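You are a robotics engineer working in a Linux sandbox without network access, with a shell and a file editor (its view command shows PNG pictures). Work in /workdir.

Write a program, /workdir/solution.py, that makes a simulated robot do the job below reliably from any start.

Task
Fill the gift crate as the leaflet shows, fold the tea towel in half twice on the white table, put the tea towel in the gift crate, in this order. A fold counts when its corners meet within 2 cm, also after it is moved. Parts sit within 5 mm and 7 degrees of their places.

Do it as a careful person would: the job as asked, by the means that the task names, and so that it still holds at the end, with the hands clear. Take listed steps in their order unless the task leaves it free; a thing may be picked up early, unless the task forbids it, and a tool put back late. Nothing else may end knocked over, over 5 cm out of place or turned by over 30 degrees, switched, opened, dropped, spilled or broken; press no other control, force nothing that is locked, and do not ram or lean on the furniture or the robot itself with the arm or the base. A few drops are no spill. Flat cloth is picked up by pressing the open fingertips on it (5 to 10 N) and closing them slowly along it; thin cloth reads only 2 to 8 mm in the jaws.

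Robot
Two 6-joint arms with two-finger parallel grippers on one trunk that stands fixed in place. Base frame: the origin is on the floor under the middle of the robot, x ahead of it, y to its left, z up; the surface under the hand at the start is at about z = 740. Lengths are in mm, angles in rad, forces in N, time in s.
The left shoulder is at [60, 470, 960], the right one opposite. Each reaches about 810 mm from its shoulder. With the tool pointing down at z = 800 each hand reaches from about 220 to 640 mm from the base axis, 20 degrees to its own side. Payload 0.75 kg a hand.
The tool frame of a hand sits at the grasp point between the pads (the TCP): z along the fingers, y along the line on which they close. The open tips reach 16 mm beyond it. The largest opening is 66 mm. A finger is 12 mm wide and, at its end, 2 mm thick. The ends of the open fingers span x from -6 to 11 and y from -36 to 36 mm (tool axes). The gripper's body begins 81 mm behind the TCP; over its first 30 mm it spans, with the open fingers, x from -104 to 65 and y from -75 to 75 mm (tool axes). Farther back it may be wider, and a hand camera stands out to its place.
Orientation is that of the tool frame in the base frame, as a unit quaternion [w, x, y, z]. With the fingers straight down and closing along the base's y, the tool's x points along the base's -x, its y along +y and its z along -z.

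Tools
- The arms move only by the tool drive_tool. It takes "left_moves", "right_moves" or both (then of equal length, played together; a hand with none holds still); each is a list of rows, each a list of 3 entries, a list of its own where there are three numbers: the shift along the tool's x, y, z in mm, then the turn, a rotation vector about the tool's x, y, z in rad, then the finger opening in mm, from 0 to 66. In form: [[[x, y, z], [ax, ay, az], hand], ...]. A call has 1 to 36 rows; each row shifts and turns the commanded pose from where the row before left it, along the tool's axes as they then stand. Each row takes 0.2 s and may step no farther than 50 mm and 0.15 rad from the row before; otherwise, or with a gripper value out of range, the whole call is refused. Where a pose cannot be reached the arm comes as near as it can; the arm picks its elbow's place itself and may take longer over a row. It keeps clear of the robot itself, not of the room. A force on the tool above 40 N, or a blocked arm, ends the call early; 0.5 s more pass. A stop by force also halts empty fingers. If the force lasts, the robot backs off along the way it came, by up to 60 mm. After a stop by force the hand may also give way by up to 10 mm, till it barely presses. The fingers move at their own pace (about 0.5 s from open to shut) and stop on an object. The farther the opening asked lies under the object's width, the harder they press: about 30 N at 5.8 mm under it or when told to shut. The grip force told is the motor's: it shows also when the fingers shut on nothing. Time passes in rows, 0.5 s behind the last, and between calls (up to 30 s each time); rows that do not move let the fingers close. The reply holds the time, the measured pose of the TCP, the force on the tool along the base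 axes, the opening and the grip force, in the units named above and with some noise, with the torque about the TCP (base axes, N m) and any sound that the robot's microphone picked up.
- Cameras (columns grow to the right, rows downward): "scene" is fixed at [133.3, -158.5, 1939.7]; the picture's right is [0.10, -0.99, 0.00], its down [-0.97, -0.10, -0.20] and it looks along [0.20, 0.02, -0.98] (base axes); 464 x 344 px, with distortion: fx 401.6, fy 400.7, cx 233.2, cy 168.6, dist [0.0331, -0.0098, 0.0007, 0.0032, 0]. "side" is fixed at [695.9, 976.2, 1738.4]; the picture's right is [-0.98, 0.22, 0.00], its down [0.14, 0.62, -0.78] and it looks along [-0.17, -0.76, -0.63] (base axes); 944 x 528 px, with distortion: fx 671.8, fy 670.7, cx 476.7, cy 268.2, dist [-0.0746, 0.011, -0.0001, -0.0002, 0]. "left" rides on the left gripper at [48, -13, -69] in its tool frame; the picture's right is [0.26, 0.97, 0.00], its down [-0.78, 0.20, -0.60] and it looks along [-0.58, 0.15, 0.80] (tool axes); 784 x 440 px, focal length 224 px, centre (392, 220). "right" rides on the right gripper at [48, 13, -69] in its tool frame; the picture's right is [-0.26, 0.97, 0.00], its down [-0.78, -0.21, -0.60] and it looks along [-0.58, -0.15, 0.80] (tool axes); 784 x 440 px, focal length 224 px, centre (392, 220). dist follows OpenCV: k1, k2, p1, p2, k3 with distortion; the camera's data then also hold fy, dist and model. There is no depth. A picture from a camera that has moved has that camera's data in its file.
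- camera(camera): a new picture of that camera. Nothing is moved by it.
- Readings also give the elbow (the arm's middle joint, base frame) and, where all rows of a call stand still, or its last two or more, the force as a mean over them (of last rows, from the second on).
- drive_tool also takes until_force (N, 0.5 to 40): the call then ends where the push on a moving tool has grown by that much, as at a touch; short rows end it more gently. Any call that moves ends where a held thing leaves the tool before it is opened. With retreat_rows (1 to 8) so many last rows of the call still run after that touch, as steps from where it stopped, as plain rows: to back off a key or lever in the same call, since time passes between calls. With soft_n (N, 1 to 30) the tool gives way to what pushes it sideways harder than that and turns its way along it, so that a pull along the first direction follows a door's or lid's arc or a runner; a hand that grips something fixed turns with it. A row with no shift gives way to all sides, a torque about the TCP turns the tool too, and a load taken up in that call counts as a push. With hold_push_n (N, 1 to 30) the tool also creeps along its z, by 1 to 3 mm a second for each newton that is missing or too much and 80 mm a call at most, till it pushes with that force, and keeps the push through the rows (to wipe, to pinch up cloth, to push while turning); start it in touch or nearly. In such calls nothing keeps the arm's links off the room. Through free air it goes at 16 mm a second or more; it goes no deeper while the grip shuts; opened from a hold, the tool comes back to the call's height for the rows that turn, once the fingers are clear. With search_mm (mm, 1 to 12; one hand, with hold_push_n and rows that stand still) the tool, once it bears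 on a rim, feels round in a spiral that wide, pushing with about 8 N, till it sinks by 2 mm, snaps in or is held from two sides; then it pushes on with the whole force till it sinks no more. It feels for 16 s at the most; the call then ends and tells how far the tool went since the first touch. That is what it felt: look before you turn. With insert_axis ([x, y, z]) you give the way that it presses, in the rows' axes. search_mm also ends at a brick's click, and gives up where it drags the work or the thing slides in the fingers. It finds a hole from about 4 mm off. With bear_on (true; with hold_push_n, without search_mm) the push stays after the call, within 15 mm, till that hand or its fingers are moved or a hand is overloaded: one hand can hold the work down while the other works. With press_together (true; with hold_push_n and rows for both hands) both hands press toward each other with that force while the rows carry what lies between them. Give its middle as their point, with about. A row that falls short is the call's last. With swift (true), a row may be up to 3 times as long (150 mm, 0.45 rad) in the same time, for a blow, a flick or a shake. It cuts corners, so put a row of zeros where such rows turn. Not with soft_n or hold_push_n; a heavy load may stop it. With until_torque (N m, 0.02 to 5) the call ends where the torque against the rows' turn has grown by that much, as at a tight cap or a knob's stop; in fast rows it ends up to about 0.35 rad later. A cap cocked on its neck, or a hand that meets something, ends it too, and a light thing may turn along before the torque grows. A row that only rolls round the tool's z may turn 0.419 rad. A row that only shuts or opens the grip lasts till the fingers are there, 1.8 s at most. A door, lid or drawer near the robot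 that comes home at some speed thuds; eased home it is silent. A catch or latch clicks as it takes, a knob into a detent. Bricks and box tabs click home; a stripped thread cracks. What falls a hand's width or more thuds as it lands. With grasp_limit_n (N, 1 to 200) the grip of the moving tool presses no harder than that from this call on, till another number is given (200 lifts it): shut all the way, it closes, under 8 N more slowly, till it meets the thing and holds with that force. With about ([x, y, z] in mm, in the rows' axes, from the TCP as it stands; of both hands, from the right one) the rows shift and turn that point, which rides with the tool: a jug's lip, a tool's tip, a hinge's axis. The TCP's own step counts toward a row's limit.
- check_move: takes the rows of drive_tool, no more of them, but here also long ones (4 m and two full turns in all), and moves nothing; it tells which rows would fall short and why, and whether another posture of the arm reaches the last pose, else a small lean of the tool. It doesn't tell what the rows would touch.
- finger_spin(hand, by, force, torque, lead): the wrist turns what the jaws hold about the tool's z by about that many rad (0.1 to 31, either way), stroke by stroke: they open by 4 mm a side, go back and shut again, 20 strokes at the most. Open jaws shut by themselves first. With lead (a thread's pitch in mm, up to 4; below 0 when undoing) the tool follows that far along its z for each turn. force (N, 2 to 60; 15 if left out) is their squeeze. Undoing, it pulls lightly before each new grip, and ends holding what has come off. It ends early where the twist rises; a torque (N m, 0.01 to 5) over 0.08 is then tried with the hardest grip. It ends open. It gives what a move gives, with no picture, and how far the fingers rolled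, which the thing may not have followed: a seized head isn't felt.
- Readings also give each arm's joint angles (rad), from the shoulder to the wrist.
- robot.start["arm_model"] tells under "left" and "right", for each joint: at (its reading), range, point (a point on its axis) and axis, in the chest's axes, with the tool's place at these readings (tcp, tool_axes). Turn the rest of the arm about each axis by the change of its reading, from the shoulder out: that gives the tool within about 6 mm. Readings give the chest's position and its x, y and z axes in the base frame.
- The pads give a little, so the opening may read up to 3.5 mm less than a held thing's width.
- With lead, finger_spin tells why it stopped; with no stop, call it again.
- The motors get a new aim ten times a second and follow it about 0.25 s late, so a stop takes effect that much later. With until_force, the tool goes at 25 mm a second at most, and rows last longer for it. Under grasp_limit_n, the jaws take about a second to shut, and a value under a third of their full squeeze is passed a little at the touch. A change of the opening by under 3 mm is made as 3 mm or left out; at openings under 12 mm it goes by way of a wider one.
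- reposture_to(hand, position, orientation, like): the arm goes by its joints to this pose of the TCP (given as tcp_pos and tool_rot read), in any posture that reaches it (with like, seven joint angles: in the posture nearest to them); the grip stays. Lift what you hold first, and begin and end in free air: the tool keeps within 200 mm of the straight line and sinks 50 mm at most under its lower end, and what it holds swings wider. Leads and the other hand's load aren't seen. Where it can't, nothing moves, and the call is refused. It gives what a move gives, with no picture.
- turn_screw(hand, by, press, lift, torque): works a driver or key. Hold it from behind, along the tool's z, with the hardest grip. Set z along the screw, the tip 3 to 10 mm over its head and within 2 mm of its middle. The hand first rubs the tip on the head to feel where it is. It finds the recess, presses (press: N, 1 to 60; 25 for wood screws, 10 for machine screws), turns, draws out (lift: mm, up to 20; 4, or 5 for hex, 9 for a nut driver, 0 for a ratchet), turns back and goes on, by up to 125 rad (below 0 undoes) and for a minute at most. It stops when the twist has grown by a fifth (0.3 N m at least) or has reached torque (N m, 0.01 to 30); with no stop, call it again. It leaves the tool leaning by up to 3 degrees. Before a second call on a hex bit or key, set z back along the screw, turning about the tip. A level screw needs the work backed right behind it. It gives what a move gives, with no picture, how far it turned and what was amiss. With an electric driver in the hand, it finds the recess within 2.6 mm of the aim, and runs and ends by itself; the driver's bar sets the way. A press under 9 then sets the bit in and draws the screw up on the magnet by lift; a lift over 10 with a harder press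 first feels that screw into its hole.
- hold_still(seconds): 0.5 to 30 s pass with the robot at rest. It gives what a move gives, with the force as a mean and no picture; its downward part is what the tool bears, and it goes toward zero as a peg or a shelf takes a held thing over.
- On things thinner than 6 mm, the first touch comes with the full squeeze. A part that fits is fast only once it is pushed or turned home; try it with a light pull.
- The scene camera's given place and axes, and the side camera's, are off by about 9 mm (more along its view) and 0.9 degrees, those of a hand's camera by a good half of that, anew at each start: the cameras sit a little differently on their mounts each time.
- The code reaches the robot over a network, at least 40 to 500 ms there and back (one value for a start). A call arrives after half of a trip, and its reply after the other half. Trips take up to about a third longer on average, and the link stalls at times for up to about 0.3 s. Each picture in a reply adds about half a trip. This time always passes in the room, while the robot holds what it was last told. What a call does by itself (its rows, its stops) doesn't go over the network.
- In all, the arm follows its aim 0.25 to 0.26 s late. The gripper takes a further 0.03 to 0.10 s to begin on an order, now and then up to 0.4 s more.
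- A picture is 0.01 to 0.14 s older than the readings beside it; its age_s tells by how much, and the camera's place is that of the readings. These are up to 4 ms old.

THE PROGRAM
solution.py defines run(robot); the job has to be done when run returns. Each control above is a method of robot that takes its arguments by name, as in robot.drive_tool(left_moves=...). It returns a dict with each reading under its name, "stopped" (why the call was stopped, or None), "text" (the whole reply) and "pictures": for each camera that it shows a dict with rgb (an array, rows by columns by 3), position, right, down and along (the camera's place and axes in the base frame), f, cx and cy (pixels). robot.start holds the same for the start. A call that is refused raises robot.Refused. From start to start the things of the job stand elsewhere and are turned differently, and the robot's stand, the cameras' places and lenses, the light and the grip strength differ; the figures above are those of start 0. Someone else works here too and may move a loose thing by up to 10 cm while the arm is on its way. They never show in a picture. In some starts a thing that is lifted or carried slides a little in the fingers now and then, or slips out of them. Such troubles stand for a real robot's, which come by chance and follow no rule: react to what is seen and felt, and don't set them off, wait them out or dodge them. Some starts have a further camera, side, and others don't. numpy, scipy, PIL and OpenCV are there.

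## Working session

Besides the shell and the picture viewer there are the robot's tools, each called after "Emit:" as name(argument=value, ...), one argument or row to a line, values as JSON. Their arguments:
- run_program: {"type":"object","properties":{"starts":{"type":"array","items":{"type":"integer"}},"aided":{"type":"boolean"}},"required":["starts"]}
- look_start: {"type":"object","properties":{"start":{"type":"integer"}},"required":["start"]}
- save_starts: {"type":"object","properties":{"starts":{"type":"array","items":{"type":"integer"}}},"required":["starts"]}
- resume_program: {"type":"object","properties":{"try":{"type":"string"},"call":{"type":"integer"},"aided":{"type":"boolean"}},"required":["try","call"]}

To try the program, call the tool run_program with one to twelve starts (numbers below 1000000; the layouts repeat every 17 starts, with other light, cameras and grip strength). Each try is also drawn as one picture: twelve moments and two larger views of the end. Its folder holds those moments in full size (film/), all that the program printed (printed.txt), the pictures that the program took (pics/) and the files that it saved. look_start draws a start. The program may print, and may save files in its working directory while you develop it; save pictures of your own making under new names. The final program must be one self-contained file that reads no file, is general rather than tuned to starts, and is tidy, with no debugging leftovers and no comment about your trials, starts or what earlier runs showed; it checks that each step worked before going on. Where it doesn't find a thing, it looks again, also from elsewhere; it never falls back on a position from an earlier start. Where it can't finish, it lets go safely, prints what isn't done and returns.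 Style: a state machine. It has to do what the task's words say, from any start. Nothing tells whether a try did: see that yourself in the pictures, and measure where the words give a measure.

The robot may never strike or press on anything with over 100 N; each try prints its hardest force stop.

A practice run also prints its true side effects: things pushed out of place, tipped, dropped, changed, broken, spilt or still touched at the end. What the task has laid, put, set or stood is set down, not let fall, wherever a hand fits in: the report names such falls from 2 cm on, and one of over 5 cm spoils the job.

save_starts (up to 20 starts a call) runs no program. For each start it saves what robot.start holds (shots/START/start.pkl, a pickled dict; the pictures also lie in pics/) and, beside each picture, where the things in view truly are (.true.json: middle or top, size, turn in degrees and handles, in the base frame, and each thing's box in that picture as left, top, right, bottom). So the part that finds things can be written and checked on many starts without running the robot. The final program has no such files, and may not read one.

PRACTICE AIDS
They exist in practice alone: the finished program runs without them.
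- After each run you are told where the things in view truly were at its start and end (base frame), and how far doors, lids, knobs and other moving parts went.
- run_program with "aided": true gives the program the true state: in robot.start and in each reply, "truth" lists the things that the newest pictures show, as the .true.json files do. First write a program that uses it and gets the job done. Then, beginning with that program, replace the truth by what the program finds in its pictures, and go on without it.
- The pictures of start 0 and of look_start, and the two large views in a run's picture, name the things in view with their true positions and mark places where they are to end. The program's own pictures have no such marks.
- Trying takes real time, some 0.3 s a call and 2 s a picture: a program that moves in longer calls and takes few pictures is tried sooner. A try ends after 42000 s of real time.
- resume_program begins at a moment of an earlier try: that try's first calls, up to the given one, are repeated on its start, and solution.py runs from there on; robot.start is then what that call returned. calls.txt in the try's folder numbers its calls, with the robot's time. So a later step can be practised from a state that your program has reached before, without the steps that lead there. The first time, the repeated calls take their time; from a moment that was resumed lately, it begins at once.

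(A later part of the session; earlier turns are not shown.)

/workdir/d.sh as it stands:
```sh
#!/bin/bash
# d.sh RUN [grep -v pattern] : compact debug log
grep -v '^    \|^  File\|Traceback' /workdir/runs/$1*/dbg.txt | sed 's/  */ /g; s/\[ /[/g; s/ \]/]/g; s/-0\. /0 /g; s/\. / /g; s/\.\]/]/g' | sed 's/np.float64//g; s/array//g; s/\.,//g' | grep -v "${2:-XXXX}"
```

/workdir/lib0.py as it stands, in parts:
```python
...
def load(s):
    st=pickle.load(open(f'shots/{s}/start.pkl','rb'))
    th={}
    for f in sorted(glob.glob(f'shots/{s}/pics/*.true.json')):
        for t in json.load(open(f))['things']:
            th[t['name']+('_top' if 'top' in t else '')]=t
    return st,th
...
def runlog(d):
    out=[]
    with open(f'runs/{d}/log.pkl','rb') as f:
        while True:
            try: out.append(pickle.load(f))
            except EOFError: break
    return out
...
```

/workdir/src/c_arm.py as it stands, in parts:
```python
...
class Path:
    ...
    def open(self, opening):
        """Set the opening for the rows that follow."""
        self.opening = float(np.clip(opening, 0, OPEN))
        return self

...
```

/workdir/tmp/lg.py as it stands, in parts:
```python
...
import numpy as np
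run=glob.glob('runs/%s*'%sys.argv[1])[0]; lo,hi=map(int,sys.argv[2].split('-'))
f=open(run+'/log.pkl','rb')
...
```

```bash
cd /workdir; cat src/f_plan.py; sed -n '/^class Model/,$p' src/e_models.py
```

```text
# --------------------------------------------------------------------------
# The parts of the crate as the leaflet shows them, and the ways to hold them
# --------------------------------------------------------------------------

ROUND = [level((0, 0, 0), k * math.pi / 12) for k in range(24)]
QUARTERS, TWOFOLD = ROUND[::6], ROUND[::12]


class Grip:
    """A tool pose in a part's frame, with the fingertips `depth` beyond a point of the part."""

    def __init__(self, point, yaw, lean, width, cost=0.0, final=True, depth=6.0):
        R = downward(yaw * DEG, lean * DEG)
        self.tool = pose(point - R @ (TIP - depth * UP), R)
        self.width, self.cost, self.final = width, cost, final
        self.wide, self.ajar = min(OPEN, width + 30), width + 7

    def fits(self, width):
        return max(self.width - 4.5, 1.2) < width < self.width + 3.5


class Part:
    """`home` is its place in the crate, reached from `entry` mm above; `turns` leave it looking the same."""

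    def __init__(self, name, model, home, entry, turns, grips, wobble=0.012):
        self.name, self.model, self.entry, self.turns = name, model, entry, turns
        self.wobble = wobble  # how far it may lean in its place
        self.home = pose(at_height(home, Crate.FLOOR))
        self.grips = [grip for grip in grips if clearance(hand(grip.width + 4), grip.tool, [(model, pose())]) > 0.5]
        self.pose = None  # where it stands, if that is known
        self.last = None  # where it was before it went astray
        self.arm = self.grip = self.in_hand = None
        self.packed, self.retries = False, 0


def leaflet_parts():
    """The divider first, then the jars, then the spoon and the dipper."""
    leans = (-15, 0, 15, 25, 35, 45)
    divider = [Grip((x, 0, 31), 0, lean, 6, abs(lean - 10) / 30 - x / 6, depth=4) for lean in leans for x in (0, -30)]
    divider += [Grip((x, 0, 28), 0, lean, 6, abs(x) / 30, final=False) for x, lean in
                [*itertools.product((-55, -70, -85), (35, 45, 55)), (-100, 25), (70, -35), (85, -20), (100, 0)]]
    jar = [Grip((0, 0, z), 0, lean, 44, abs(lean - 10) / 30 + z / 20) for lean in leans[1:] + (55,) for z in (42, 50)]
    shaft = [(z, lean) for z in (47, 53) for lean in (45, 55, 65, 90)]
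    spoon = [Grip((0, 0, 86), 0, lean, 4, abs(lean - 30) / 20) for lean in leans]
    spoon += [Grip((0, 0, 88), 90, lean, 20, 5 + abs(lean - 25) / 30) for lean in leans]
    spoon += [Grip((0, 0, z), yaw, lean, 7, 1 + abs(yaw - 90) / 60) for z, lean in shaft for yaw in range(0, 180, 15)]
    dipper = [Grip((0, 0, 86), 0, lean, 19, abs(lean - 30) / 20) for lean in leans]
    dipper += [Grip((0, 0, z), 0, lean, 7, 1.0, final=False) for z, lean in shaft]
    return ([Part("divider", DIVIDER, (0, Crate.SLOT), 34, TWOFOLD, divider)]
            + [Part(colour + " jar", JARS[colour], bay, 42, ROUND, jar) for colour, bay in Crate.BAYS.items()]
            + [Part("spoon", SPOON, Crate.SOCKETS["spoon"], 28, TWOFOLD, spoon, 0.04),
               Part("dipper", DIPPER, Crate.SOCKETS["dipper"], 28, ROUND, dipper, 0.04)])


# --------------------------------------------------------------------------
# Choosing grips and ways that keep clear of everything
# --------------------------------------------------------------------------

# The table, the robot's own stand, the wall and its shelf.
ROOM = Solid(box((100, -1100, 600), (900, 600, TABLE)), box((-200, -800, 600), (160, 800, 852)),
             box((815, -1100, 600), (950, 1100, 1500)), box((470, -1100, 1380), (950, 1100, 1500)))
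STAND = Solid(box((-200, -800, 600), (165, 800, 865)))
MEETINGS = [vec(400, 0, 880), vec(360, -50, 880), vec(360, 50, 880)]


def backed(T, distance):
    return shifted(T, -distance * T[:3, 2])


def cheapest(options):
    """The option whose first entry, its cost, is least."""
    return min(options, key=lambda option: option[0], default=(math.inf, None))


def access(arm, part, T, grip, opening, obstacles):
    """The cost of the easiest way to reach a part at T with a grip, and the part's pose turned to suit it."""
    options = []
    for turned in (T @ turn for turn in part.turns):
        tool = turned @ grip.tool
        cost = arm.strain(tool)
        if cost < math.inf:
            cost += (arm.strain(shifted(tool, (part.entry + 20) * UP)) + arm.strain(backed(tool, 50))) / 3
            options.append((cost + grip.cost, turned))
    best = (math.inf, None)
    for cost, turned in sorted(options, key=lambda option: option[0]):
        if cost >= best[0]:
            break
        tool = turned @ grip.tool
        room = min(clearance(hand(width), backed(tool, distance), obstacles, 12)
                   for width, distance in ((opening, 0), (opening, 25), (OPEN, 65)))
        if room > 1:
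            best = cheapest([best, (cost + 4 * ramp(room, 12, 1) ** 2, turned)])
    return best


def accesses(arm, part, T, obstacles, placing):
    """(cost, grip, turned pose) for each grip with which the part can be picked at T, or placed there."""
    found = [(*access(arm, part, T, grip, grip.ajar if placing else grip.wide, obstacles), grip)
             for grip in part.grips if grip.final or not placing]
    return sorted(((cost, grip, turned) for cost, turned, grip in found if cost < math.inf), key=lambda o: o[0])


def meeting(part, giver, held, taker, grip):
    """The cost of passing the part from the grip `held` to `grip`, its pose for that, and the taker's turn."""
    best = (math.inf, None, None)
    places = [(giver.strain(T @ held.tool) + giver.strain(backed(T @ held.tool, 50)) / 3, T)
              for T in (pose(point) @ turn for point in MEETINGS for turn in ROUND)]
    places = [place for place in places if place[0] < 3]
    for turn in part.turns[::2 if part.turns is ROUND else 1]:
        tool = turn @ grip.tool
        room = min(clearance(hand(grip.wide), backed(tool, coming), [(hand(held.wide), backed(held.tool, leaving))])
                   for coming, leaving in ((50, 0), (0, 0), (0, 25), (0, 50)))
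        if room > 12:
            crowding = 3 * ramp(room, 30, 12) ** 2
            best = cheapest([best] + [(crowding + cost + taker.strain(T @ tool) + taker.strain(backed(T @ tool, 60)) / 3,
                                       T, turn) for cost, T in places if crowding + cost < best[0]])
    return best


def handover(part, giver, picks, taker, placings):
    """The cheapest (cost, pick, placing, meeting pose, turn) that joins a pick with a placing."""
    best = (math.inf, None)
    pairs = sorted(itertools.product(picks, placings), key=lambda pair: pair[0][0] + pair[1][0])
    for pick, placing in pairs:
        if pick[0] + placing[0] + 1.5 >= best[0]:
            break
        if norm(apply(pick[1].tool, TIP) - apply(placing[1].tool, TIP)) > 25:
            cost, T, turn = meeting(part, giver, pick[1], taker, placing[1])
            best = cheapest([best, (cost + pick[0] + placing[0], pick, placing, T, turn)])
    return best


def route(arm, T, opening, load, obstacles):
    """A path to T, lifted as far as is needed to pass the obstacles. `load` is the part in the hand."""
    shape = hand(round(max(arm.width, opening)))

    def room(tool):
        carried = [(shape, tool)] + ([] if load is None else [(load.model, tool @ load.in_hand)])
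        return np.array([min(clearance(*body, [obstacle], 22) for body in carried) for obstacle in obstacles])

    def raised(tool, z):
        inward = unit(at_height(arm.shoulder - tool[:3, 3], 0))
        lifted = [shifted(tool, (z - tool[2, 3]) * (UP + slope * inward)) for slope in (0, 0.4, 1)]
        return next((above for above in lifted if z > tool[2, 3] and arm.strain(above) < math.inf), tool)
    start = arm.goal
    enough, options = np.minimum(room(start), room(T)) - 2, []
    for lift in (0, 25, 50, 85, 130, 200):
        z = min(start[2, 3], T[2, 3]) + lift
        stops = [start, raised(start, z), raised(T, z), T]
        least = np.min([room(tool) for A, B in zip(stops, stops[1:]) for tool in arm.between(A, B, 30)], 0)
        lack = (np.maximum(enough - least, 0) * (1 + 9 * ramp(least, 12, 0))).sum()
        options.append((lack + lift / 12, stops))
        if lack < 2:
            break
    dbg('  route', arm.side, [round(o[0]) for o in options]) if len(options) > 1 else 0  # DEV
    stops, path = cheapest(options)[1], Path(arm).open(opening)
    for A, B in zip(stops, stops[1:]):
        if A is not B:
            path.swing(B, 100 if load is None else 60)
    return path


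def side_look(arm, tool, obstacles):
    """A pose from which the hand's camera sees what lies between the fingertips at `tool` from one side."""
    def cost(T):
        return arm.strain(T) + 20 * ramp(clearance(hand(OPEN), T, obstacles), 25, 5)
    poses = [backed(tool @ pose(TIP, rot(angle * EX)) @ pose(-TIP), 95) for angle in (-0.55, 0.55)]
    least, T = cheapest((cost(T), T) for T in poses)
    return T if least < 12 else None


def gaze(arm, point, distance, yaw=0.0, lean=0.25):
    """A pose from which the hand's camera sees a point past the fingers; yaw counts from the arm's own way."""
    options, way = [], heading(point - arm.shoulder)
    for more_lean, less_yaw in itertools.product((0, 0.15, -0.15, 0.3, 0.45, 0.6, 0.75), (1, 0.5, 0)):
        R = downward(way + yaw * less_yaw, lean + more_lean)
        T = pose(point - R @ (vec(48, 0, -69) + distance * unit((-0.2, 0, 1))), R)
        options.append((arm.strain(T) + 3 * abs(more_lean) + 2 * (1 - less_yaw) + 9 * ramp(T[2, 3], 880, 840), T))
    cost, T = cheapest(options)
    return T if cost < 9 or distance > 700 else gaze(arm, point, distance + 60, yaw, lean)
class Model(Solid):
    """A thing that is known by its outline. Its frame lies in the middle of its foot.

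    `tones` tells for each part how it stands out from what is behind it (None: not at all).
    """

    def __init__(self, colour, parts, tones, members=None):
        super().__init__(*parts)
        self.colour, self.tones, self.members = colour, tones, members or [self]
        self.shown = [i for i, tone in enumerate(tones) if tone is not None]

    def outline(self, view, T):
        """Edges that should show with the thing at T, and their tones."""
        edges, tones = [], []
        length = max(3.5, 7 * norm(T[:3, 3] - view.eye) / view.focal[0])
        for i in self.shown:
            rim = np.concatenate([pieces(a, b, length) for a, b in self.silhouette(i, apply(inv(T), view.eye))])
            rest = view.cover([apply(T, self.parts[j]) for j in self.shown if j != i])
            edges.append(rim[sample(rest, view.project(apply(T, rim.mean(1)))) == 0])
            tones += [self.tones[i]] * len(edges[-1])
        return np.concatenate(edges), np.reshape(tones, (-1, 3))

    def fit(self, view, guess, shift, turn, pivot=None):
        return self.refit(view, Belief(guess, shift, turn, pivot))

    def refit(self, view, belief, crate=None):
        """Fit the pose in all six ways. The result can serve as the belief for a further view.

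        At the `crate`, its walls hide some edges, and what lies behind the others may be light or dark.
        """
        edges, tones = self.outline(view, belief.pose)
        if crate is not None:
            seen = ~behind_boxes(apply(inv(crate), view.eye), apply(inv(crate) @ belief.pose, edges.mean(1)), CRATE.boxes)
            edges, tones = edges[seen], tones[seen] if self.colour in LID_TONES else ANY
        pivot, root = belief.pivot, belief.root
        inside = inv(pivot) @ belief.pose
        fit = EdgeFit(view, lambda u: apply(pivot @ twist(root @ u) @ inside, edges), tones, np.ones(6))
        fit.root = np.linalg.cholesky(root @ np.linalg.inv(np.eye(6) + fit.info / 6) @ root.T + np.diag(DRIFT ** 2))
        fit.x, fit.info = root @ fit.x, np.linalg.inv(root).T @ fit.info @ np.linalg.inv(root)
        fit.pose, fit.pivot, fit.size = pivot @ twist(fit.x) @ inside, pivot, (self.high - self.low).max()
        fit.model = self
        fit.merit = fit.score * min(1, 0.3 + self.filled(view, fit.pose)) if fit.share else 0.0
        return fit

    def filled(self, view, T):
        """How much of the thing's place in the picture has its colour."""
        if self.colour is None:
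            return 1.0
        inside = view.cover([apply(T, self.parts[i]) for i in self.shown]) > view.hidden
        return float(view.likeness(self.colour, inside).sum() / (inside.sum() + 3))


def sweep(view, image, probes, low, high, yaws, count, cell=4.0):
    """Level poses in an area at which the image is higher at each probe's first point than at its second."""
    border = math.ceil(np.hypot(probes[..., 0], probes[..., 1]).max() / cell) + 1
    layers = {z: view.read(image, floor_plan(vec(*low) - border * cell, vec(*high) + border * cell, cell, TABLE + z))
              for z in np.unique(probes[..., 2])}

    def around(point):
        i, j = np.round(point[:2] / cell).astype(int)
        return layers[point[2]][border + i:i - border, border + j:j - border]
    scores = np.array([sum(np.fmax(np.minimum(around(a) - around(b), 1), 0)
                           for a, b in np.dstack([apply(level((0, 0, 0), yaw), probes)[..., :2], probes[..., 2]]))
                       for yaw in yaws])
    peaks = np.argwhere((scores == ndimage.maximum_filter(scores, 9)) & (scores > 0.2 * len(probes)))
    found = []
    for k, i, j in peaks[np.argsort(-scores[tuple(peaks.T)])][:300]:
        T = level((low[0] + i * cell, low[1] + j * cell, TABLE), yaws[k])
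        if len(found) < count and all(norm(gap(T, other) * (1, 1, 1, 60, 60, 60)) > 20 for other in found):
            found.append(T)
    return found


def rectangle(lo, hi, z):
    """The four sides of a level rectangle, anticlockwise."""
    c = [(lo[0], lo[1], z), (hi[0], lo[1], z), (hi[0], hi[1], z), (lo[0], hi[1], z)]
    return list(zip(c, c[1:] + c[:1]))


class Crate(Model):
    """The crate's y axis points toward the bays of the jars."""

    OUTER, INNER, RIM, FLOOR, SLOT, SOCKET_TOP = 133.0, 125.0, 40.0, 6.0, 68.0, 34.0
    SOCKETS = {"spoon": (-108, 86.5), "dipper": (-108, 115.5)}
    BAYS = {"red": (-67.75, 99), "purple": (-13.25, 99), "yellow": (41.25, 99), "green": (96.2, 99)}

    def __init__(self):
        o, i = self.OUTER, self.INNER
        self.edges, self.edge_tones = np.zeros((0, 2, 3)), np.zeros((0, 3))
        self.lines(rectangle((-o, -o), (o, o), self.RIM), 22, ANY)
        self.lines(rectangle((-o, -o), (o, o), 1), 44, ANY)
        self.lines(rectangle((-i, -i), (i, i), self.RIM), 21, DARKER)
        self.walls = len(self.edges)
        self.boxes = [((-o, -o, 0), (o, -i, self.RIM)), ((-o, i, 0), (o, o, self.RIM)),
                      ((-o, -o, 0), (-i, o, self.RIM)), ((i, -o, 0), (o, o, self.RIM))]
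        for x in -95 + 54.5 * np.arange(4):
            self.boxes.append(((x - 1.6, 75, 0), (x + 1.6, i, 28)))
            self.lines(rectangle(*self.boxes[-1], 28)[1::2], 17, LIGHTER)
        for x, y in itertools.product((-i, i - 7), (self.SLOT - 8.5, self.SLOT + 3.5)):
            self.boxes.append(((x, y, 0), (x + 7, y + 5, 38)))
            self.lines(rectangle(*self.boxes[-1], 38), 10, LIGHTER)
        for place in self.SOCKETS.values():
            self.lines(arc(at_height(place, self.SOCKET_TOP), 9, 10), 9, LIGHTER)
            self.lines(arc(at_height(place, self.SOCKET_TOP - 1), 4.1, 6), 9, DARKER)
        super().__init__("wood", [box(*corners) for corners in self.boxes], [ANY] * 4)

    def lines(self, lines, length, tone):
        edges = np.concatenate([pieces(a, b, length) for a, b in lines])
        self.edges = np.concatenate([self.edges, edges])
        self.edge_tones = np.vstack([self.edge_tones, np.tile(tone, (len(edges), 1))])

    def outline(self, view, T):
        seen = ~behind_boxes(apply(inv(T), view.eye), self.edges.mean(1), self.boxes)
        return self.edges[seen], self.edge_tones[seen]


BROWNER = 0.6 * DARKER + 0.6 * WARMER
LID_TONES = {"red": vec(0.9, -0.9, -0.2), "purple": vec(-0.2, -0.9, 0.9),
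             "yellow": vec(0.3, 0.7, -1.0), "green": vec(-1.2, 1.2, -0.2)}
SHAFT = cylinder(3.5, 0, 75, 12)

CRATE = Crate()
JARS = {colour: Model(colour, [cylinder(21.5, 44, 57, 32), cylinder(22.5, 0, 44)], [tone, None])
        for colour, tone in LID_TONES.items()}
DIVIDER = Model("wood", [box((-124, -3, 0), (124, 3, 42))], [BROWNER])
BLOCK = Model("wood", [box((-45, -22, 0), (45, 22, 18))], [BROWNER])
SPOON = Model(None, [SHAFT, ellipsoid((10.2, 2, 16.2), 88)], [DARKER, ANY])
DIPPER = Model("wood", [SHAFT, cylinder(9.5, 75, 97)], [ANY] * 2)
HOLDER = Model("wood", [box((-45, -18, 0), (45, 18, 12))] + [cylinder(9, 12, 40) + x * EX for x in (-28, 28)],
               [WARMER] * 3)


def printed(*corners):
    """A patch on the leaflet, its corners given to the right of its middle and up from its foot."""
    return [up * unit((0.51, 0, 1)) + vec(depth, -right, 0) for right, up in corners for depth in (0, 0.5)]


# The leaflet with its stand, and the lower row of its pictures, which no shelf hides.
LEAFLET = Model("wood", [[(x, y, z) for x, z in ((-2, 0), (134, 268), (195, 0)) for y in (-212, 212)],
                         printed((83, 14), (185, 14), (185, 118), (83, 118)),
                         printed((-62, 28), (38, 12), (62, 95), (-38, 108)),
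                         printed((-183, 22), (-103, 8), (-88, 70), (-163, 82))], [None] + [BROWNER] * 3)


def joined(*members):
    """One model of several, each given with its pose."""
    return Model("wood", [apply(T, part) for model, T in members for part in model.parts],
                 [tone for model, _ in members for tone in model.tones], [model for model, _ in members])


IN_BLOCK, IN_HOLDER = pose(6 * UP), {"spoon": pose((-28, 0, 12)), "dipper": pose((28, 0, 12))}
DIVIDER_IN_BLOCK = joined((BLOCK, pose()), (DIVIDER, IN_BLOCK))
FULL_HOLDER = joined((HOLDER, pose()), (SPOON, IN_HOLDER["spoon"]), (DIPPER, IN_HOLDER["dipper"]))
DIPPER_IN_HOLDER = joined((HOLDER, pose()), (DIPPER, IN_HOLDER["dipper"]))


def best_fit(view, model, guesses, shift, turn, least=0.5):
    """The best of the fits from some guesses, or None if none shows enough of the thing."""
    best = None
    for guess in guesses:
        fit = model.fit(view, guess, shift, turn)
        worth = fit.merit * min(1, 2 * fit.used.mean())
        if worth > least:
            best, least = fit, worth
    return best


def brownness(view):
    return (view.shades @ vec(2.2, -0.5, -3.2)) * (1 - view.likeness("red"))


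def find_crate(view, low, high):
    side = [[(t, 129, Crate.RIM), (t, 119, Crate.RIM)] for t in np.linspace(-110, 110, 9)]
    probes = np.concatenate([apply(level((0, 0, 0), k * math.pi / 2), side) for k in range(4)]).round()
    guesses = sweep(view, 7 * view.shades.mean(-1), probes, low, high, np.arange(0, 90, 2) * DEG, 6, 3.0)
    return best_fit(view, CRATE, guesses, 6, 0.03, 0.36)


def find_jar(jar, view, low, high):
    probes = np.array([[r * toward(a) + 54 * UP for r in (inner, 33)]
                       for a in np.arange(12) * math.pi / 6 for inner in (7, 16)])
    guesses = sweep(view, view.likeness(jar.colour), probes, low, high, [0], 6)
    return best_fit(view, jar, guesses, (5, 5, 3), 0.02)


def find_divider(view, low, high):
    probes = np.array([[(x, 0, 32), (x, y, 32)] for x in (-115, -95, -75, -55, 55, 75, 95, 115) for y in (-26, 26)]
                      + [[(x, y, 18), (x, 3 * y, 18)] for x in (-30, 0, 30) for y in (-14, 14)], float)
    guesses = sweep(view, brownness(view), probes, low, high, np.arange(-90, 90, 3) * DEG, 8)
    return best_fit(view, DIVIDER_IN_BLOCK, guesses, (8, 8, 5), (0.03, 0.03, 0.05))


def find_leaflet(view, low, high):
    pairs = [((inner, up), (outer, up)) for inner, outer in ((172, 198), (96, 70), (25, 66), (-40, -74), (-160, -196))
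             for up in (35, 55)] + [((right, 32), (right, 2)) for right in (-125, 10, 105, 165)]
    probes = np.array([printed(*pair)[::2] for pair in pairs]).round()
    guesses = sweep(view, brownness(view), probes, (520, low[1]), high, np.arange(-21, 22, 3) * DEG, 5)
    return best_fit(view, LEAFLET, guesses, (6, 6, 3), (0.01, 0.02, 0.03), 0.25)


def find_holder(view, low, high, model=FULL_HOLDER):
    probes = np.array([[(x, y, 10), (x, 4 * y, 10)] for x in (-36, 0, 36) for y in (-8, 8)]
                      + [[(x, 0, 10), (1.6 * x, 0, 10)] for x in (-38, 38)]
                      + [[(x, 0, z), (x + d, 0, z)] for x in (-28, 28) for z in (60, 98) for d in (-20, 20)], float)
    guesses = sweep(view, brownness(view), probes, low, high, np.arange(-90, 90, 12) * DEG, 8)
    guesses = [T @ level((0, 0, 0), yaw) for T in guesses for yaw in (0, math.pi)]
    return best_fit(view, model, guesses, (6, 6, 4), (0.03, 0.03, 0.12))
```

```bash
cd /workdir; for s in runs/022_*; do echo "$s: $(grep -c . $s/dbg.txt) $(grep 'TROUBLE\|NOT SEATED\|Error' $s/dbg.txt | cut -c1-110 | tr '\n' '|') LAST $(grep '==' $s/dbg.txt | tail -1)"; done; cat exp/logger.py; sed -n '/^class Rig/,$p' src/d_rig.py
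```

```text
runs/022_start102: 422  LAST [453 822s] == RETURN_BLOCK
runs/022_start103: 198 [109 142s] TROUBLE PLACE stopped in row 9 (right hand): the held thing left the tool; the commanded pose is no|[152 222s] TROUBLE FIND_PART it is nowhere to be seen|[195 310s] TROUBLE FIND_PART it is nowhere to be seen|[238 358s] TROUBLE FIND_PART it is nowhere to be seen|[281 438s] TROUBLE FIND_PART it is nowhere to be seen|[324 486s] TROUBLE FIND_PART it is nowhere to be seen| LAST [290 444s] == FIND_PART
runs/022_start104: 394 [398 809s] TROUBLE SECOND_FOLD the fold is not even|[449 893s] TROUBLE TAKE_DIAGONAL the fingers do not catch it| LAST [416 844s] == TAKE_DIAGONAL
runs/022_start105: 338 [300 588s] TROUBLE TAKE_EDGE it is out of reach|[369 696s] TROUBLE TAKE_DIAGONAL the fingers do not catch it| LAST [336 653s] == TAKE_DIAGONAL
runs/022_start106: 371 [62 95s] TROUBLE PLACE one end has missed its slot|[350 586s] TROUBLE TAKE_EDGE it is out of reach|[389 648s] TROUBLE TAKE_EDGE it is out of reach| LAST [384 640s] == TAKE_EDGE
runs/022_start107: 171 [64 112s] TROUBLE PLACE one end has missed its slot|[95 173s] TROUBLE PLACE it is out of reach|[121 240s] TROUBLE PLACE it is not in the fingers|[141 299s] TROUBLE PICK it is not in the fingers|[175 382s] TROUBLE PICK no hand can take it|[219 452s] TROUBLE PICK it is not in the fingers| LAST [209 435s] == PICK
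runs/022_start108: 151  LAST [145 188s] == CHECK_PART
runs/022_start109: 150 [103 142s] TROUBLE PICK stopped in row 4 (right hand): the held thing left the tool; the commanded pose is now|[146 188s] TROUBLE FIND_PART it is nowhere to be seen|[189 244s] TROUBLE FIND_PART it is nowhere to be seen| LAST [198 252s] == FIND_PART
runs/022_start110: 460 [103 132s] NOT SEATED|[361 525s] TROUBLE TAKE_DIAGONAL the fingers do not catch it|[535 791s] TROUBLE SECOND_FOLD the fold is not even| LAST [499 742s] == SECOND_FOLD
runs/022_start111: 427  LAST [472 888s] == RETURN_BLOCK
runs/022_start113: 189 [80 130s] TROUBLE PICK it is not where it was|[123 184s] NOT SEATED| LAST [177 372s] == PICK
runs/022_start117: 400 [107 154s] NOT SEATED|[217 390s] TROUBLE PLACE stopped in row 4 (right hand): the held thing left the tool; the commanded pose is no|KeyError: 'block'| LAST [356 561s] == MOVE_BLOCK

import pickle as _pk, time as _time
np.set_printoptions(precision=2, suppress=True, linewidth=200)
class _Log:
    def __init__(s, robot):
        s._r = robot; s.start = robot.start; s.Refused = robot.Refused; s.n = 0
        s.f = open('log.pkl', 'wb'); s.t0 = _time.time(); s.truth = {}; s.now = 0
        import os; os.makedirs('im', exist_ok=True)
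        s._put('start', {}, robot.start)
    def _put(s, name, kw, r):
        d = dict(r); d['pictures'] = {}
        s.now = r.get('time_s', s.now)
        for t in r.get('truth') or []: s.truth[t['name'] + ('_top' if 'top' in t else '')] = t
        for c, p in (r.get('pictures') or {}).items():
            fn = 'im/%03d_%s.png' % (s.n, c); cv2.imwrite(fn, np.ascontiguousarray(p['rgb'][..., ::-1]))
            d['pictures'][c] = dict(p, rgb=fn)
        _pk.dump((s.n, name, kw, d, _time.time() - s.t0), s.f); s.f.flush()
    def __getattr__(s, name):
        def call(**kw):
            r = getattr(s._r, name)(**kw); s.n += 1; s._put(name, kw, r); return r
        return call
_run = run
def run(robot):
    global LOG
    LOG = _Log(robot); print('began', _time.strftime('%H:%M:%S'))
    try: _run(LOG)
    finally: print('ended', _time.strftime('%H:%M:%S'), 'real', round(_time.time() - LOG.t0), 'cpu', round(_time.process_time()), 'sim', LOG.now)
_dbg = None
def dbg(*a):
    global _dbg
    if _dbg is None: _dbg = open('dbg.txt', 'w')
    print('[%d %.0fs]' % (LOG.n, LOG.now), *[round(float(x), 2) if isinstance(x, (float, np.floating)) else x for x in a], file=_dbg, flush=True)
_views = []
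_look = Rig.look
def _look2(self, arm=None, alone=False):
    v = _look(self, arm, alone); v.n = LOG.n
    _views.append((LOG.n, v.placed, v.owner, v.T.copy(), np.packbits(v.hidden > 0), None if arm is None else arm.pose)); return v
Rig.look = _look2
_run2 = run
def run(robot):
    try: _run2(robot)
    finally: _pk.dump({n: (pl(o.error), T, h, P) for n, pl, o, T, h, P in _views}, open('views.pkl', 'wb'))
class Rig:
    def __init__(self, robot):
        self.robot = robot
        self.survey, self.tints = Survey(), collections.defaultdict(list)
        self.left, self.right = self.arms = [Arm(side, robot.start) for side in ("left", "right")]
        self.scene = self.survey.register(Unknown(6), SCENE_SPREAD)
        for arm in self.arms:
            self.survey.register(arm, ARM_SPREAD)
            self.anchor(arm)
            self.seat_camera(self.view(arm, robot.start["pictures"][arm.side]), 1.0)

    def anchor(self, arm):
        """The fingertips lie within some millimetres of where they are read."""
        q, tip = arm.joints, arm.reading[:3, 3]
        self.survey.add([arm], lambda error: (apply(arm.deviation(q, error), tip) - tip) / 5)

    def seat_camera(self, view, scale=0.3):
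        """Learn from the fingers in a picture how the hand's camera sits."""
        arm = view.arm
        seat = arm.camera
        outline = np.concatenate([pieces(a, b, 5) for a, b in FINGER_EDGES])
        one, other = fingers([outline], arm.width)
        edges = np.concatenate([one, other[:, ::-1]])
        fit = EdgeFit(View(view.picture, seat), lambda x: apply(seat @ inv(nudged(seat, x)), edges),
                      LIGHTER, ARM_SPREAD[11:] * scale, contrast=0.1)
        if fit.share > 0.5:
            found = nudged(seat, fit.x)
            scaled = whitener(3 * fit.info, 10 * ARM_SPREAD[11:], np.diag(0.03 * ARM_SPREAD[11:]))
            self.survey.add([arm], lambda error: scaled @ gap(found, nudged(arm.seat, error[11:])))

    def view(self, arm, picture, alone=False):
        view = View(picture, tints=self.tints[arm])
        told = view.T
        view.arm, view.picture = arm, picture
        if arm is None:
            view.owner, view.placed = self.scene, lambda error: nudged(told, error)
        else:
            q, reading = arm.joints, told @ inv(arm.seat)
            view.owner = arm
            view.placed = lambda error: arm.deviation(q, error) @ reading @ nudged(arm.seat, error[11:])
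            arm.reading = reading
        view.T = view.placed(view.owner.error)
        for other in [arm] if alone else self.arms:
            view.hidden |= view.cover(other.parts()[:4 if other is arm else None], 1 if arm is None else 2)
        return view

    def look(self, arm=None, alone=False):
        """A new picture from an arm's camera, or from the scene camera; `alone` if the other arm hides nothing."""
        name = "scene" if arm is None else arm.side
        return self.view(arm, self.robot.camera(camera=name)["pictures"][name], alone)

    def sighted(self, view, mark, fit):
        """Tell the survey that a rigid fit in this view shows the landmark."""
        blur = np.r_[(fit.pose[:3, 3] - view.eye) * 0.8 / fit.size, 0, 0, 0]
        scaled = whitener(fit.info, np.r_[50, 50, 50, 0.3, 0.3, 0.3], np.vstack([np.diag(SIGHTING_NOISE), blur]))
        quarters = round(heading((inv(mark.first) @ fit.pose)[:3, 0]) / (math.pi / 2))
        before, after = inv(fit.pivot) @ view.T, level((0, 0, 0), quarters * math.pi / 2) @ inv(fit.pose) @ fit.pivot
        placed = view.placed

        def residual(camera_error, mark_error):
            return scaled @ gap(np.eye(4), before @ inv(placed(camera_error)) @ mark.placed(mark_error) @ after)
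        self.survey.add([view.owner, mark], residual)
        corrected = view.placed(view.owner.error)
        fit.pose, view.T = corrected @ inv(view.T) @ fit.pose, corrected

    def run(self, *paths, **options):
        """Play paths together. Returns None, or why they were stopped; the paths then keep the rows that are left."""
        paths = [path for path in paths if path.rows]
        total = max((len(path.rows) for path in paths), default=0)
        for first in range(0, total, 36):
            moves, swift = {}, False
            for path in paths:
                arm, rows = path.arm, []
                for i in range(first, min(first + 36, total)):
                    before = arm.command
                    arm.command, arm.opening, arm.aim, arm.trim, arm.play = path.rows[min(i, len(path.rows) - 1)]
                    step = inv(before) @ arm.command
                    shift, turn = step[:3, 3], rotvec(step[:3, :3])
                    swift |= norm(shift) > 49.9 or norm(turn) > 0.149
                    rows.append([np.round(shift, 4).tolist(), np.round(turn, 6).tolist(), arm.opening])
                moves[arm.side + "_moves"] = rows
            reply = self.robot.drive_tool(**moves, **options, **({"swift": True} if swift else {}))
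            for arm in self.arms:
                arm.read(reply)
            if reply["stopped"]:
                dbg('STOP', reply["stopped"])  # DEV
                row = re.search(r"row (\d+)", reply["stopped"])
                for path in paths:
                    path.arm.rest()
                    path.rows = path.rows[first + (int(row[1]) - 1 if row else 36):] or path.rows[-1:]
                return reply["stopped"]
            if "out of reach" in reply["text"]:
                dbg('STOP', re.search(".*out of reach.*", reply["text"])[0])  # DEV
                for path in paths:
                    path.arm.rest()
                    with contextlib.suppress(self.robot.Refused):
                        self.align(path.arm)
                if any(norm(gap(path.end, path.arm.pose)[:3]) > 20 for path in paths):
                    return "it is out of reach"
        return None

    def align(self, arm):
        """Send the arm to where it is by an absolute pose, so that its commanded pose is known."""
        x, y, z, w = Rotation.from_matrix(arm.reading[:3, :3]).as_quat()
        like = np.insert(arm.joints * arm.signs, 2, 0)
        reply = self.robot.reposture_to(hand=arm.side, position=arm.reading[:3, 3].tolist(),
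                                        orientation=[w, x, y, z], like=like.tolist())
        arm.rest()
        arm.read(reply)

    def settle(self, *arms, within=1.5, tries=2):
        """Make up for sag and friction until the arms stand at their goals."""
        for _ in range(tries):
            dbg('   off', *[g6(gap(arm.goal, arm.pose)) for arm in arms])  # DEV
            astray = [arm for arm in arms if norm(gap(arm.pose, arm.goal) * (1, 1, 0.5, 50, 50, 100)) > within]
            if not astray:
                return
            self.move(*(Path(arm).correct().wait(1) for arm in astray))

    def move(self, *paths, **options):
        stopped = self.run(*paths, **options)
        if stopped:
            raise Trouble(stopped)
```

```bash
cd /workdir; ./d.sh 022_start103 ' off \|route\| rec \|crate \|search' | cut -c1-190 | sed -n '/pick purple\|pick red/,$p' | head -32; echo; ./d.sh 022_start109 ' off \|route\| rec \|crate \|search' | cut -c1-190 | grep -B9 -A4 'TROUBLE PICK'; cat > tmp/tr.py <<'E'
"tr.py RUN name n n.. : truth of a thing at the first picture from call n on"
import pickle,sys,glob,numpy as np
f=open(glob.glob('runs/%s*'%sys.argv[1])[0]+'/log.pkl','rb');ns=[int(a) for a in sys.argv[3:]];last=None
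while True:
    try: n,name,kw,r,t=pickle.load(f)
    except Exception: break
    for t in r.get('truth') or []:
        if sys.argv[2] in t['name'] and 'top' not in t:
            k=(np.round(t['centre']).tolist(),round(t['yaw']),round(t.get('tilt',0)))
            if (not ns or ns[0]<=n<=ns[-1]) and (last is None or np.abs(np.subtract(k[0],last[0])).max()>3 or abs(k[2]-last[2])>3): print(n,*k);last=k
E
python3 tmp/tr.py 022_start103 jar 200 200; python3 tmp/tr.py 022_start109 jar 146 146
```

```text
[72 102s] pick red jar right [3 0 37]/25/w44
[74 104s] sight red jar 36 0.8 [0.1 -1 -0.1 0 1 -0.1] err [-1.6 3.4 0.4 0 1 0]
[77 106s] sight red jar 38 0.82 [-0.6 0.2 0.3 0 0.6 -0.2] err [-2.3 3.3 0.7 0 1.6 0]
[79 109s] closed 43.7 [1.4 0.4 0.1 0.3 -0.2 -0.1]
[81 111s] load right red jar 43.7 23 0.87 [-1.4 0.2 1 0 -1.2 -0] err [-0.6 4.5 -0.5 0 0.8 0] [-1.8 2.3 -0.5]
[81 111s] == CARRY
[81 111s] == PLACE
[81 111s] place red jar 2.89
[83 113s] load right red jar 43.7 23 0.87 [-0.1 0 0.2 0.1 -0.2 -0] err [-0.6 3 -0.5 0 0.2 0] [-0.4 1.8 -0.5]
[87 116s] load right red jar 43.7 23 0.88 [0 0 0 0 0 -0] err [-1.2 2.8 -0.1 0 0.2 0] [-0.1 1.2 -0.1]
[91 120s] sink 0 0 [-1 0.5 39.8 0 0.1 0.2] [0.2 0.9 1.2]
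[92 121s] sink 0 0 [0.1 0.7 34.9 0.1 0 0.1] [-0.3 0.1 0.5]
[93 122s] sink 0 0 [-0.8 0.1 19.6 0.1 0.3 -0] [-0.2 0.6 0.2]
[94 124s] sink 0 0 [0.5 0.4 5.1 0 -0.1 0.1] [0.5 0.6 0.4]
[95 125s] sink 0 0 [1.4 0.6 -0.4 0.1 -0.3 0.3] [-0.9 0.4 5.1]
[97 129s] == CHECK_PART
[98 129s] verify red jar right 36 0.88 [-0.9 0.5 -0.4 -0.6 0 0] true [-0.7 -0.3 -0.5 -69 0]
[98 129s] == NEXT_PART
[98 129s] == PICK
[98 129s] pick purple jar right [5 0 47]/55/w44
[100 131s] sight purple jar 36 0.83 [1.8 0 0.8 0 0.8 -0] err [-2.7 5.3 1.3 0 0.8 0]
[103 133s] sight purple jar 38 0.75 [-1.3 0.6 0.2 0.5 0.3 0.2] err [-4.1 5.1 1.5 0 1.2 0]
[106 137s] closed 42.6 [2.1 2 2.4 0.3 -0.3 0]
[108 138s] load right purple jar 42.6 25 0.86 [-0.5 -0.3 3.1 -0.1 2.4 0.1] err [-1.9 4.9 -0.3 0 4.3 1] [-2 1 -0.3]
[108 138s] == CARRY
[108 138s] == PLACE
[108 138s] place purple jar 9.21
[109 142s] STOP stopped in row 9 (right hand): the held thing left the tool; the commanded pose is now the measured one
[109 142s] TROUBLE PLACE stopped in row 9 (right hand): the held thing left the tool; the commanded pose is now the measured one
[112 142s] == RESCUE_PART
[118 150s] follow [0.6 -0.2 -1.5 0.5 0.4 0.4]
[118 150s] == FIND_PART

[94 132s] == CHECK_PART
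[95 132s] verify red jar right 36 0.87 [0.3 0.7 -0.7 -0.6 -0.1 -0] true [1 0.6 -0.5 58 0]
[95 132s] == NEXT_PART
[95 132s] == PICK
[95 132s] pick purple jar right [2 0 44]/15/w44
[97 135s] sight purple jar 36 0.91 [0.3 -0.2 0.1 0.1 0.3 0] err [-3.8 -1.2 0.6 0 0.3 0]
[100 137s] sight purple jar 38 0.91 [0 0.1 0.3 0.1 0.3 0.2] err [-3.9 -1.2 1 0 0.7 0]
[102 140s] closed 43.2 [-0.6 -0.2 -0.8 -0.1 -0.1 -0.3]
[103 142s] STOP stopped in row 4 (right hand): the held thing left the tool; the commanded pose is now the measured one
[103 142s] TROUBLE PICK stopped in row 4 (right hand): the held thing left the tool; the commanded pose is now the measured one
[106 142s] == RESCUE_PART
[112 149s] follow [1.2 -1 -3.1 0.3 0.1 0.1]
[112 149s] == FIND_PART
[146 188s] TROUBLE FIND_PART it is nowhere to be seen
200 [533.0, -164.0, 774.0] 19 0
200 [622.0, -52.0, 763.0] -93 90
200 [668.0, -302.0, 768.0] 9 0
200 [508.0, -42.0, 768.0] -11 0
146 [391.0, -114.0, 774.0] -128 0
146 [385.0, -465.0, 763.0] 121 90
146 [667.0, -420.0, 768.0] 120 0
146 [631.0, -338.0, 768.0] -93 0
```

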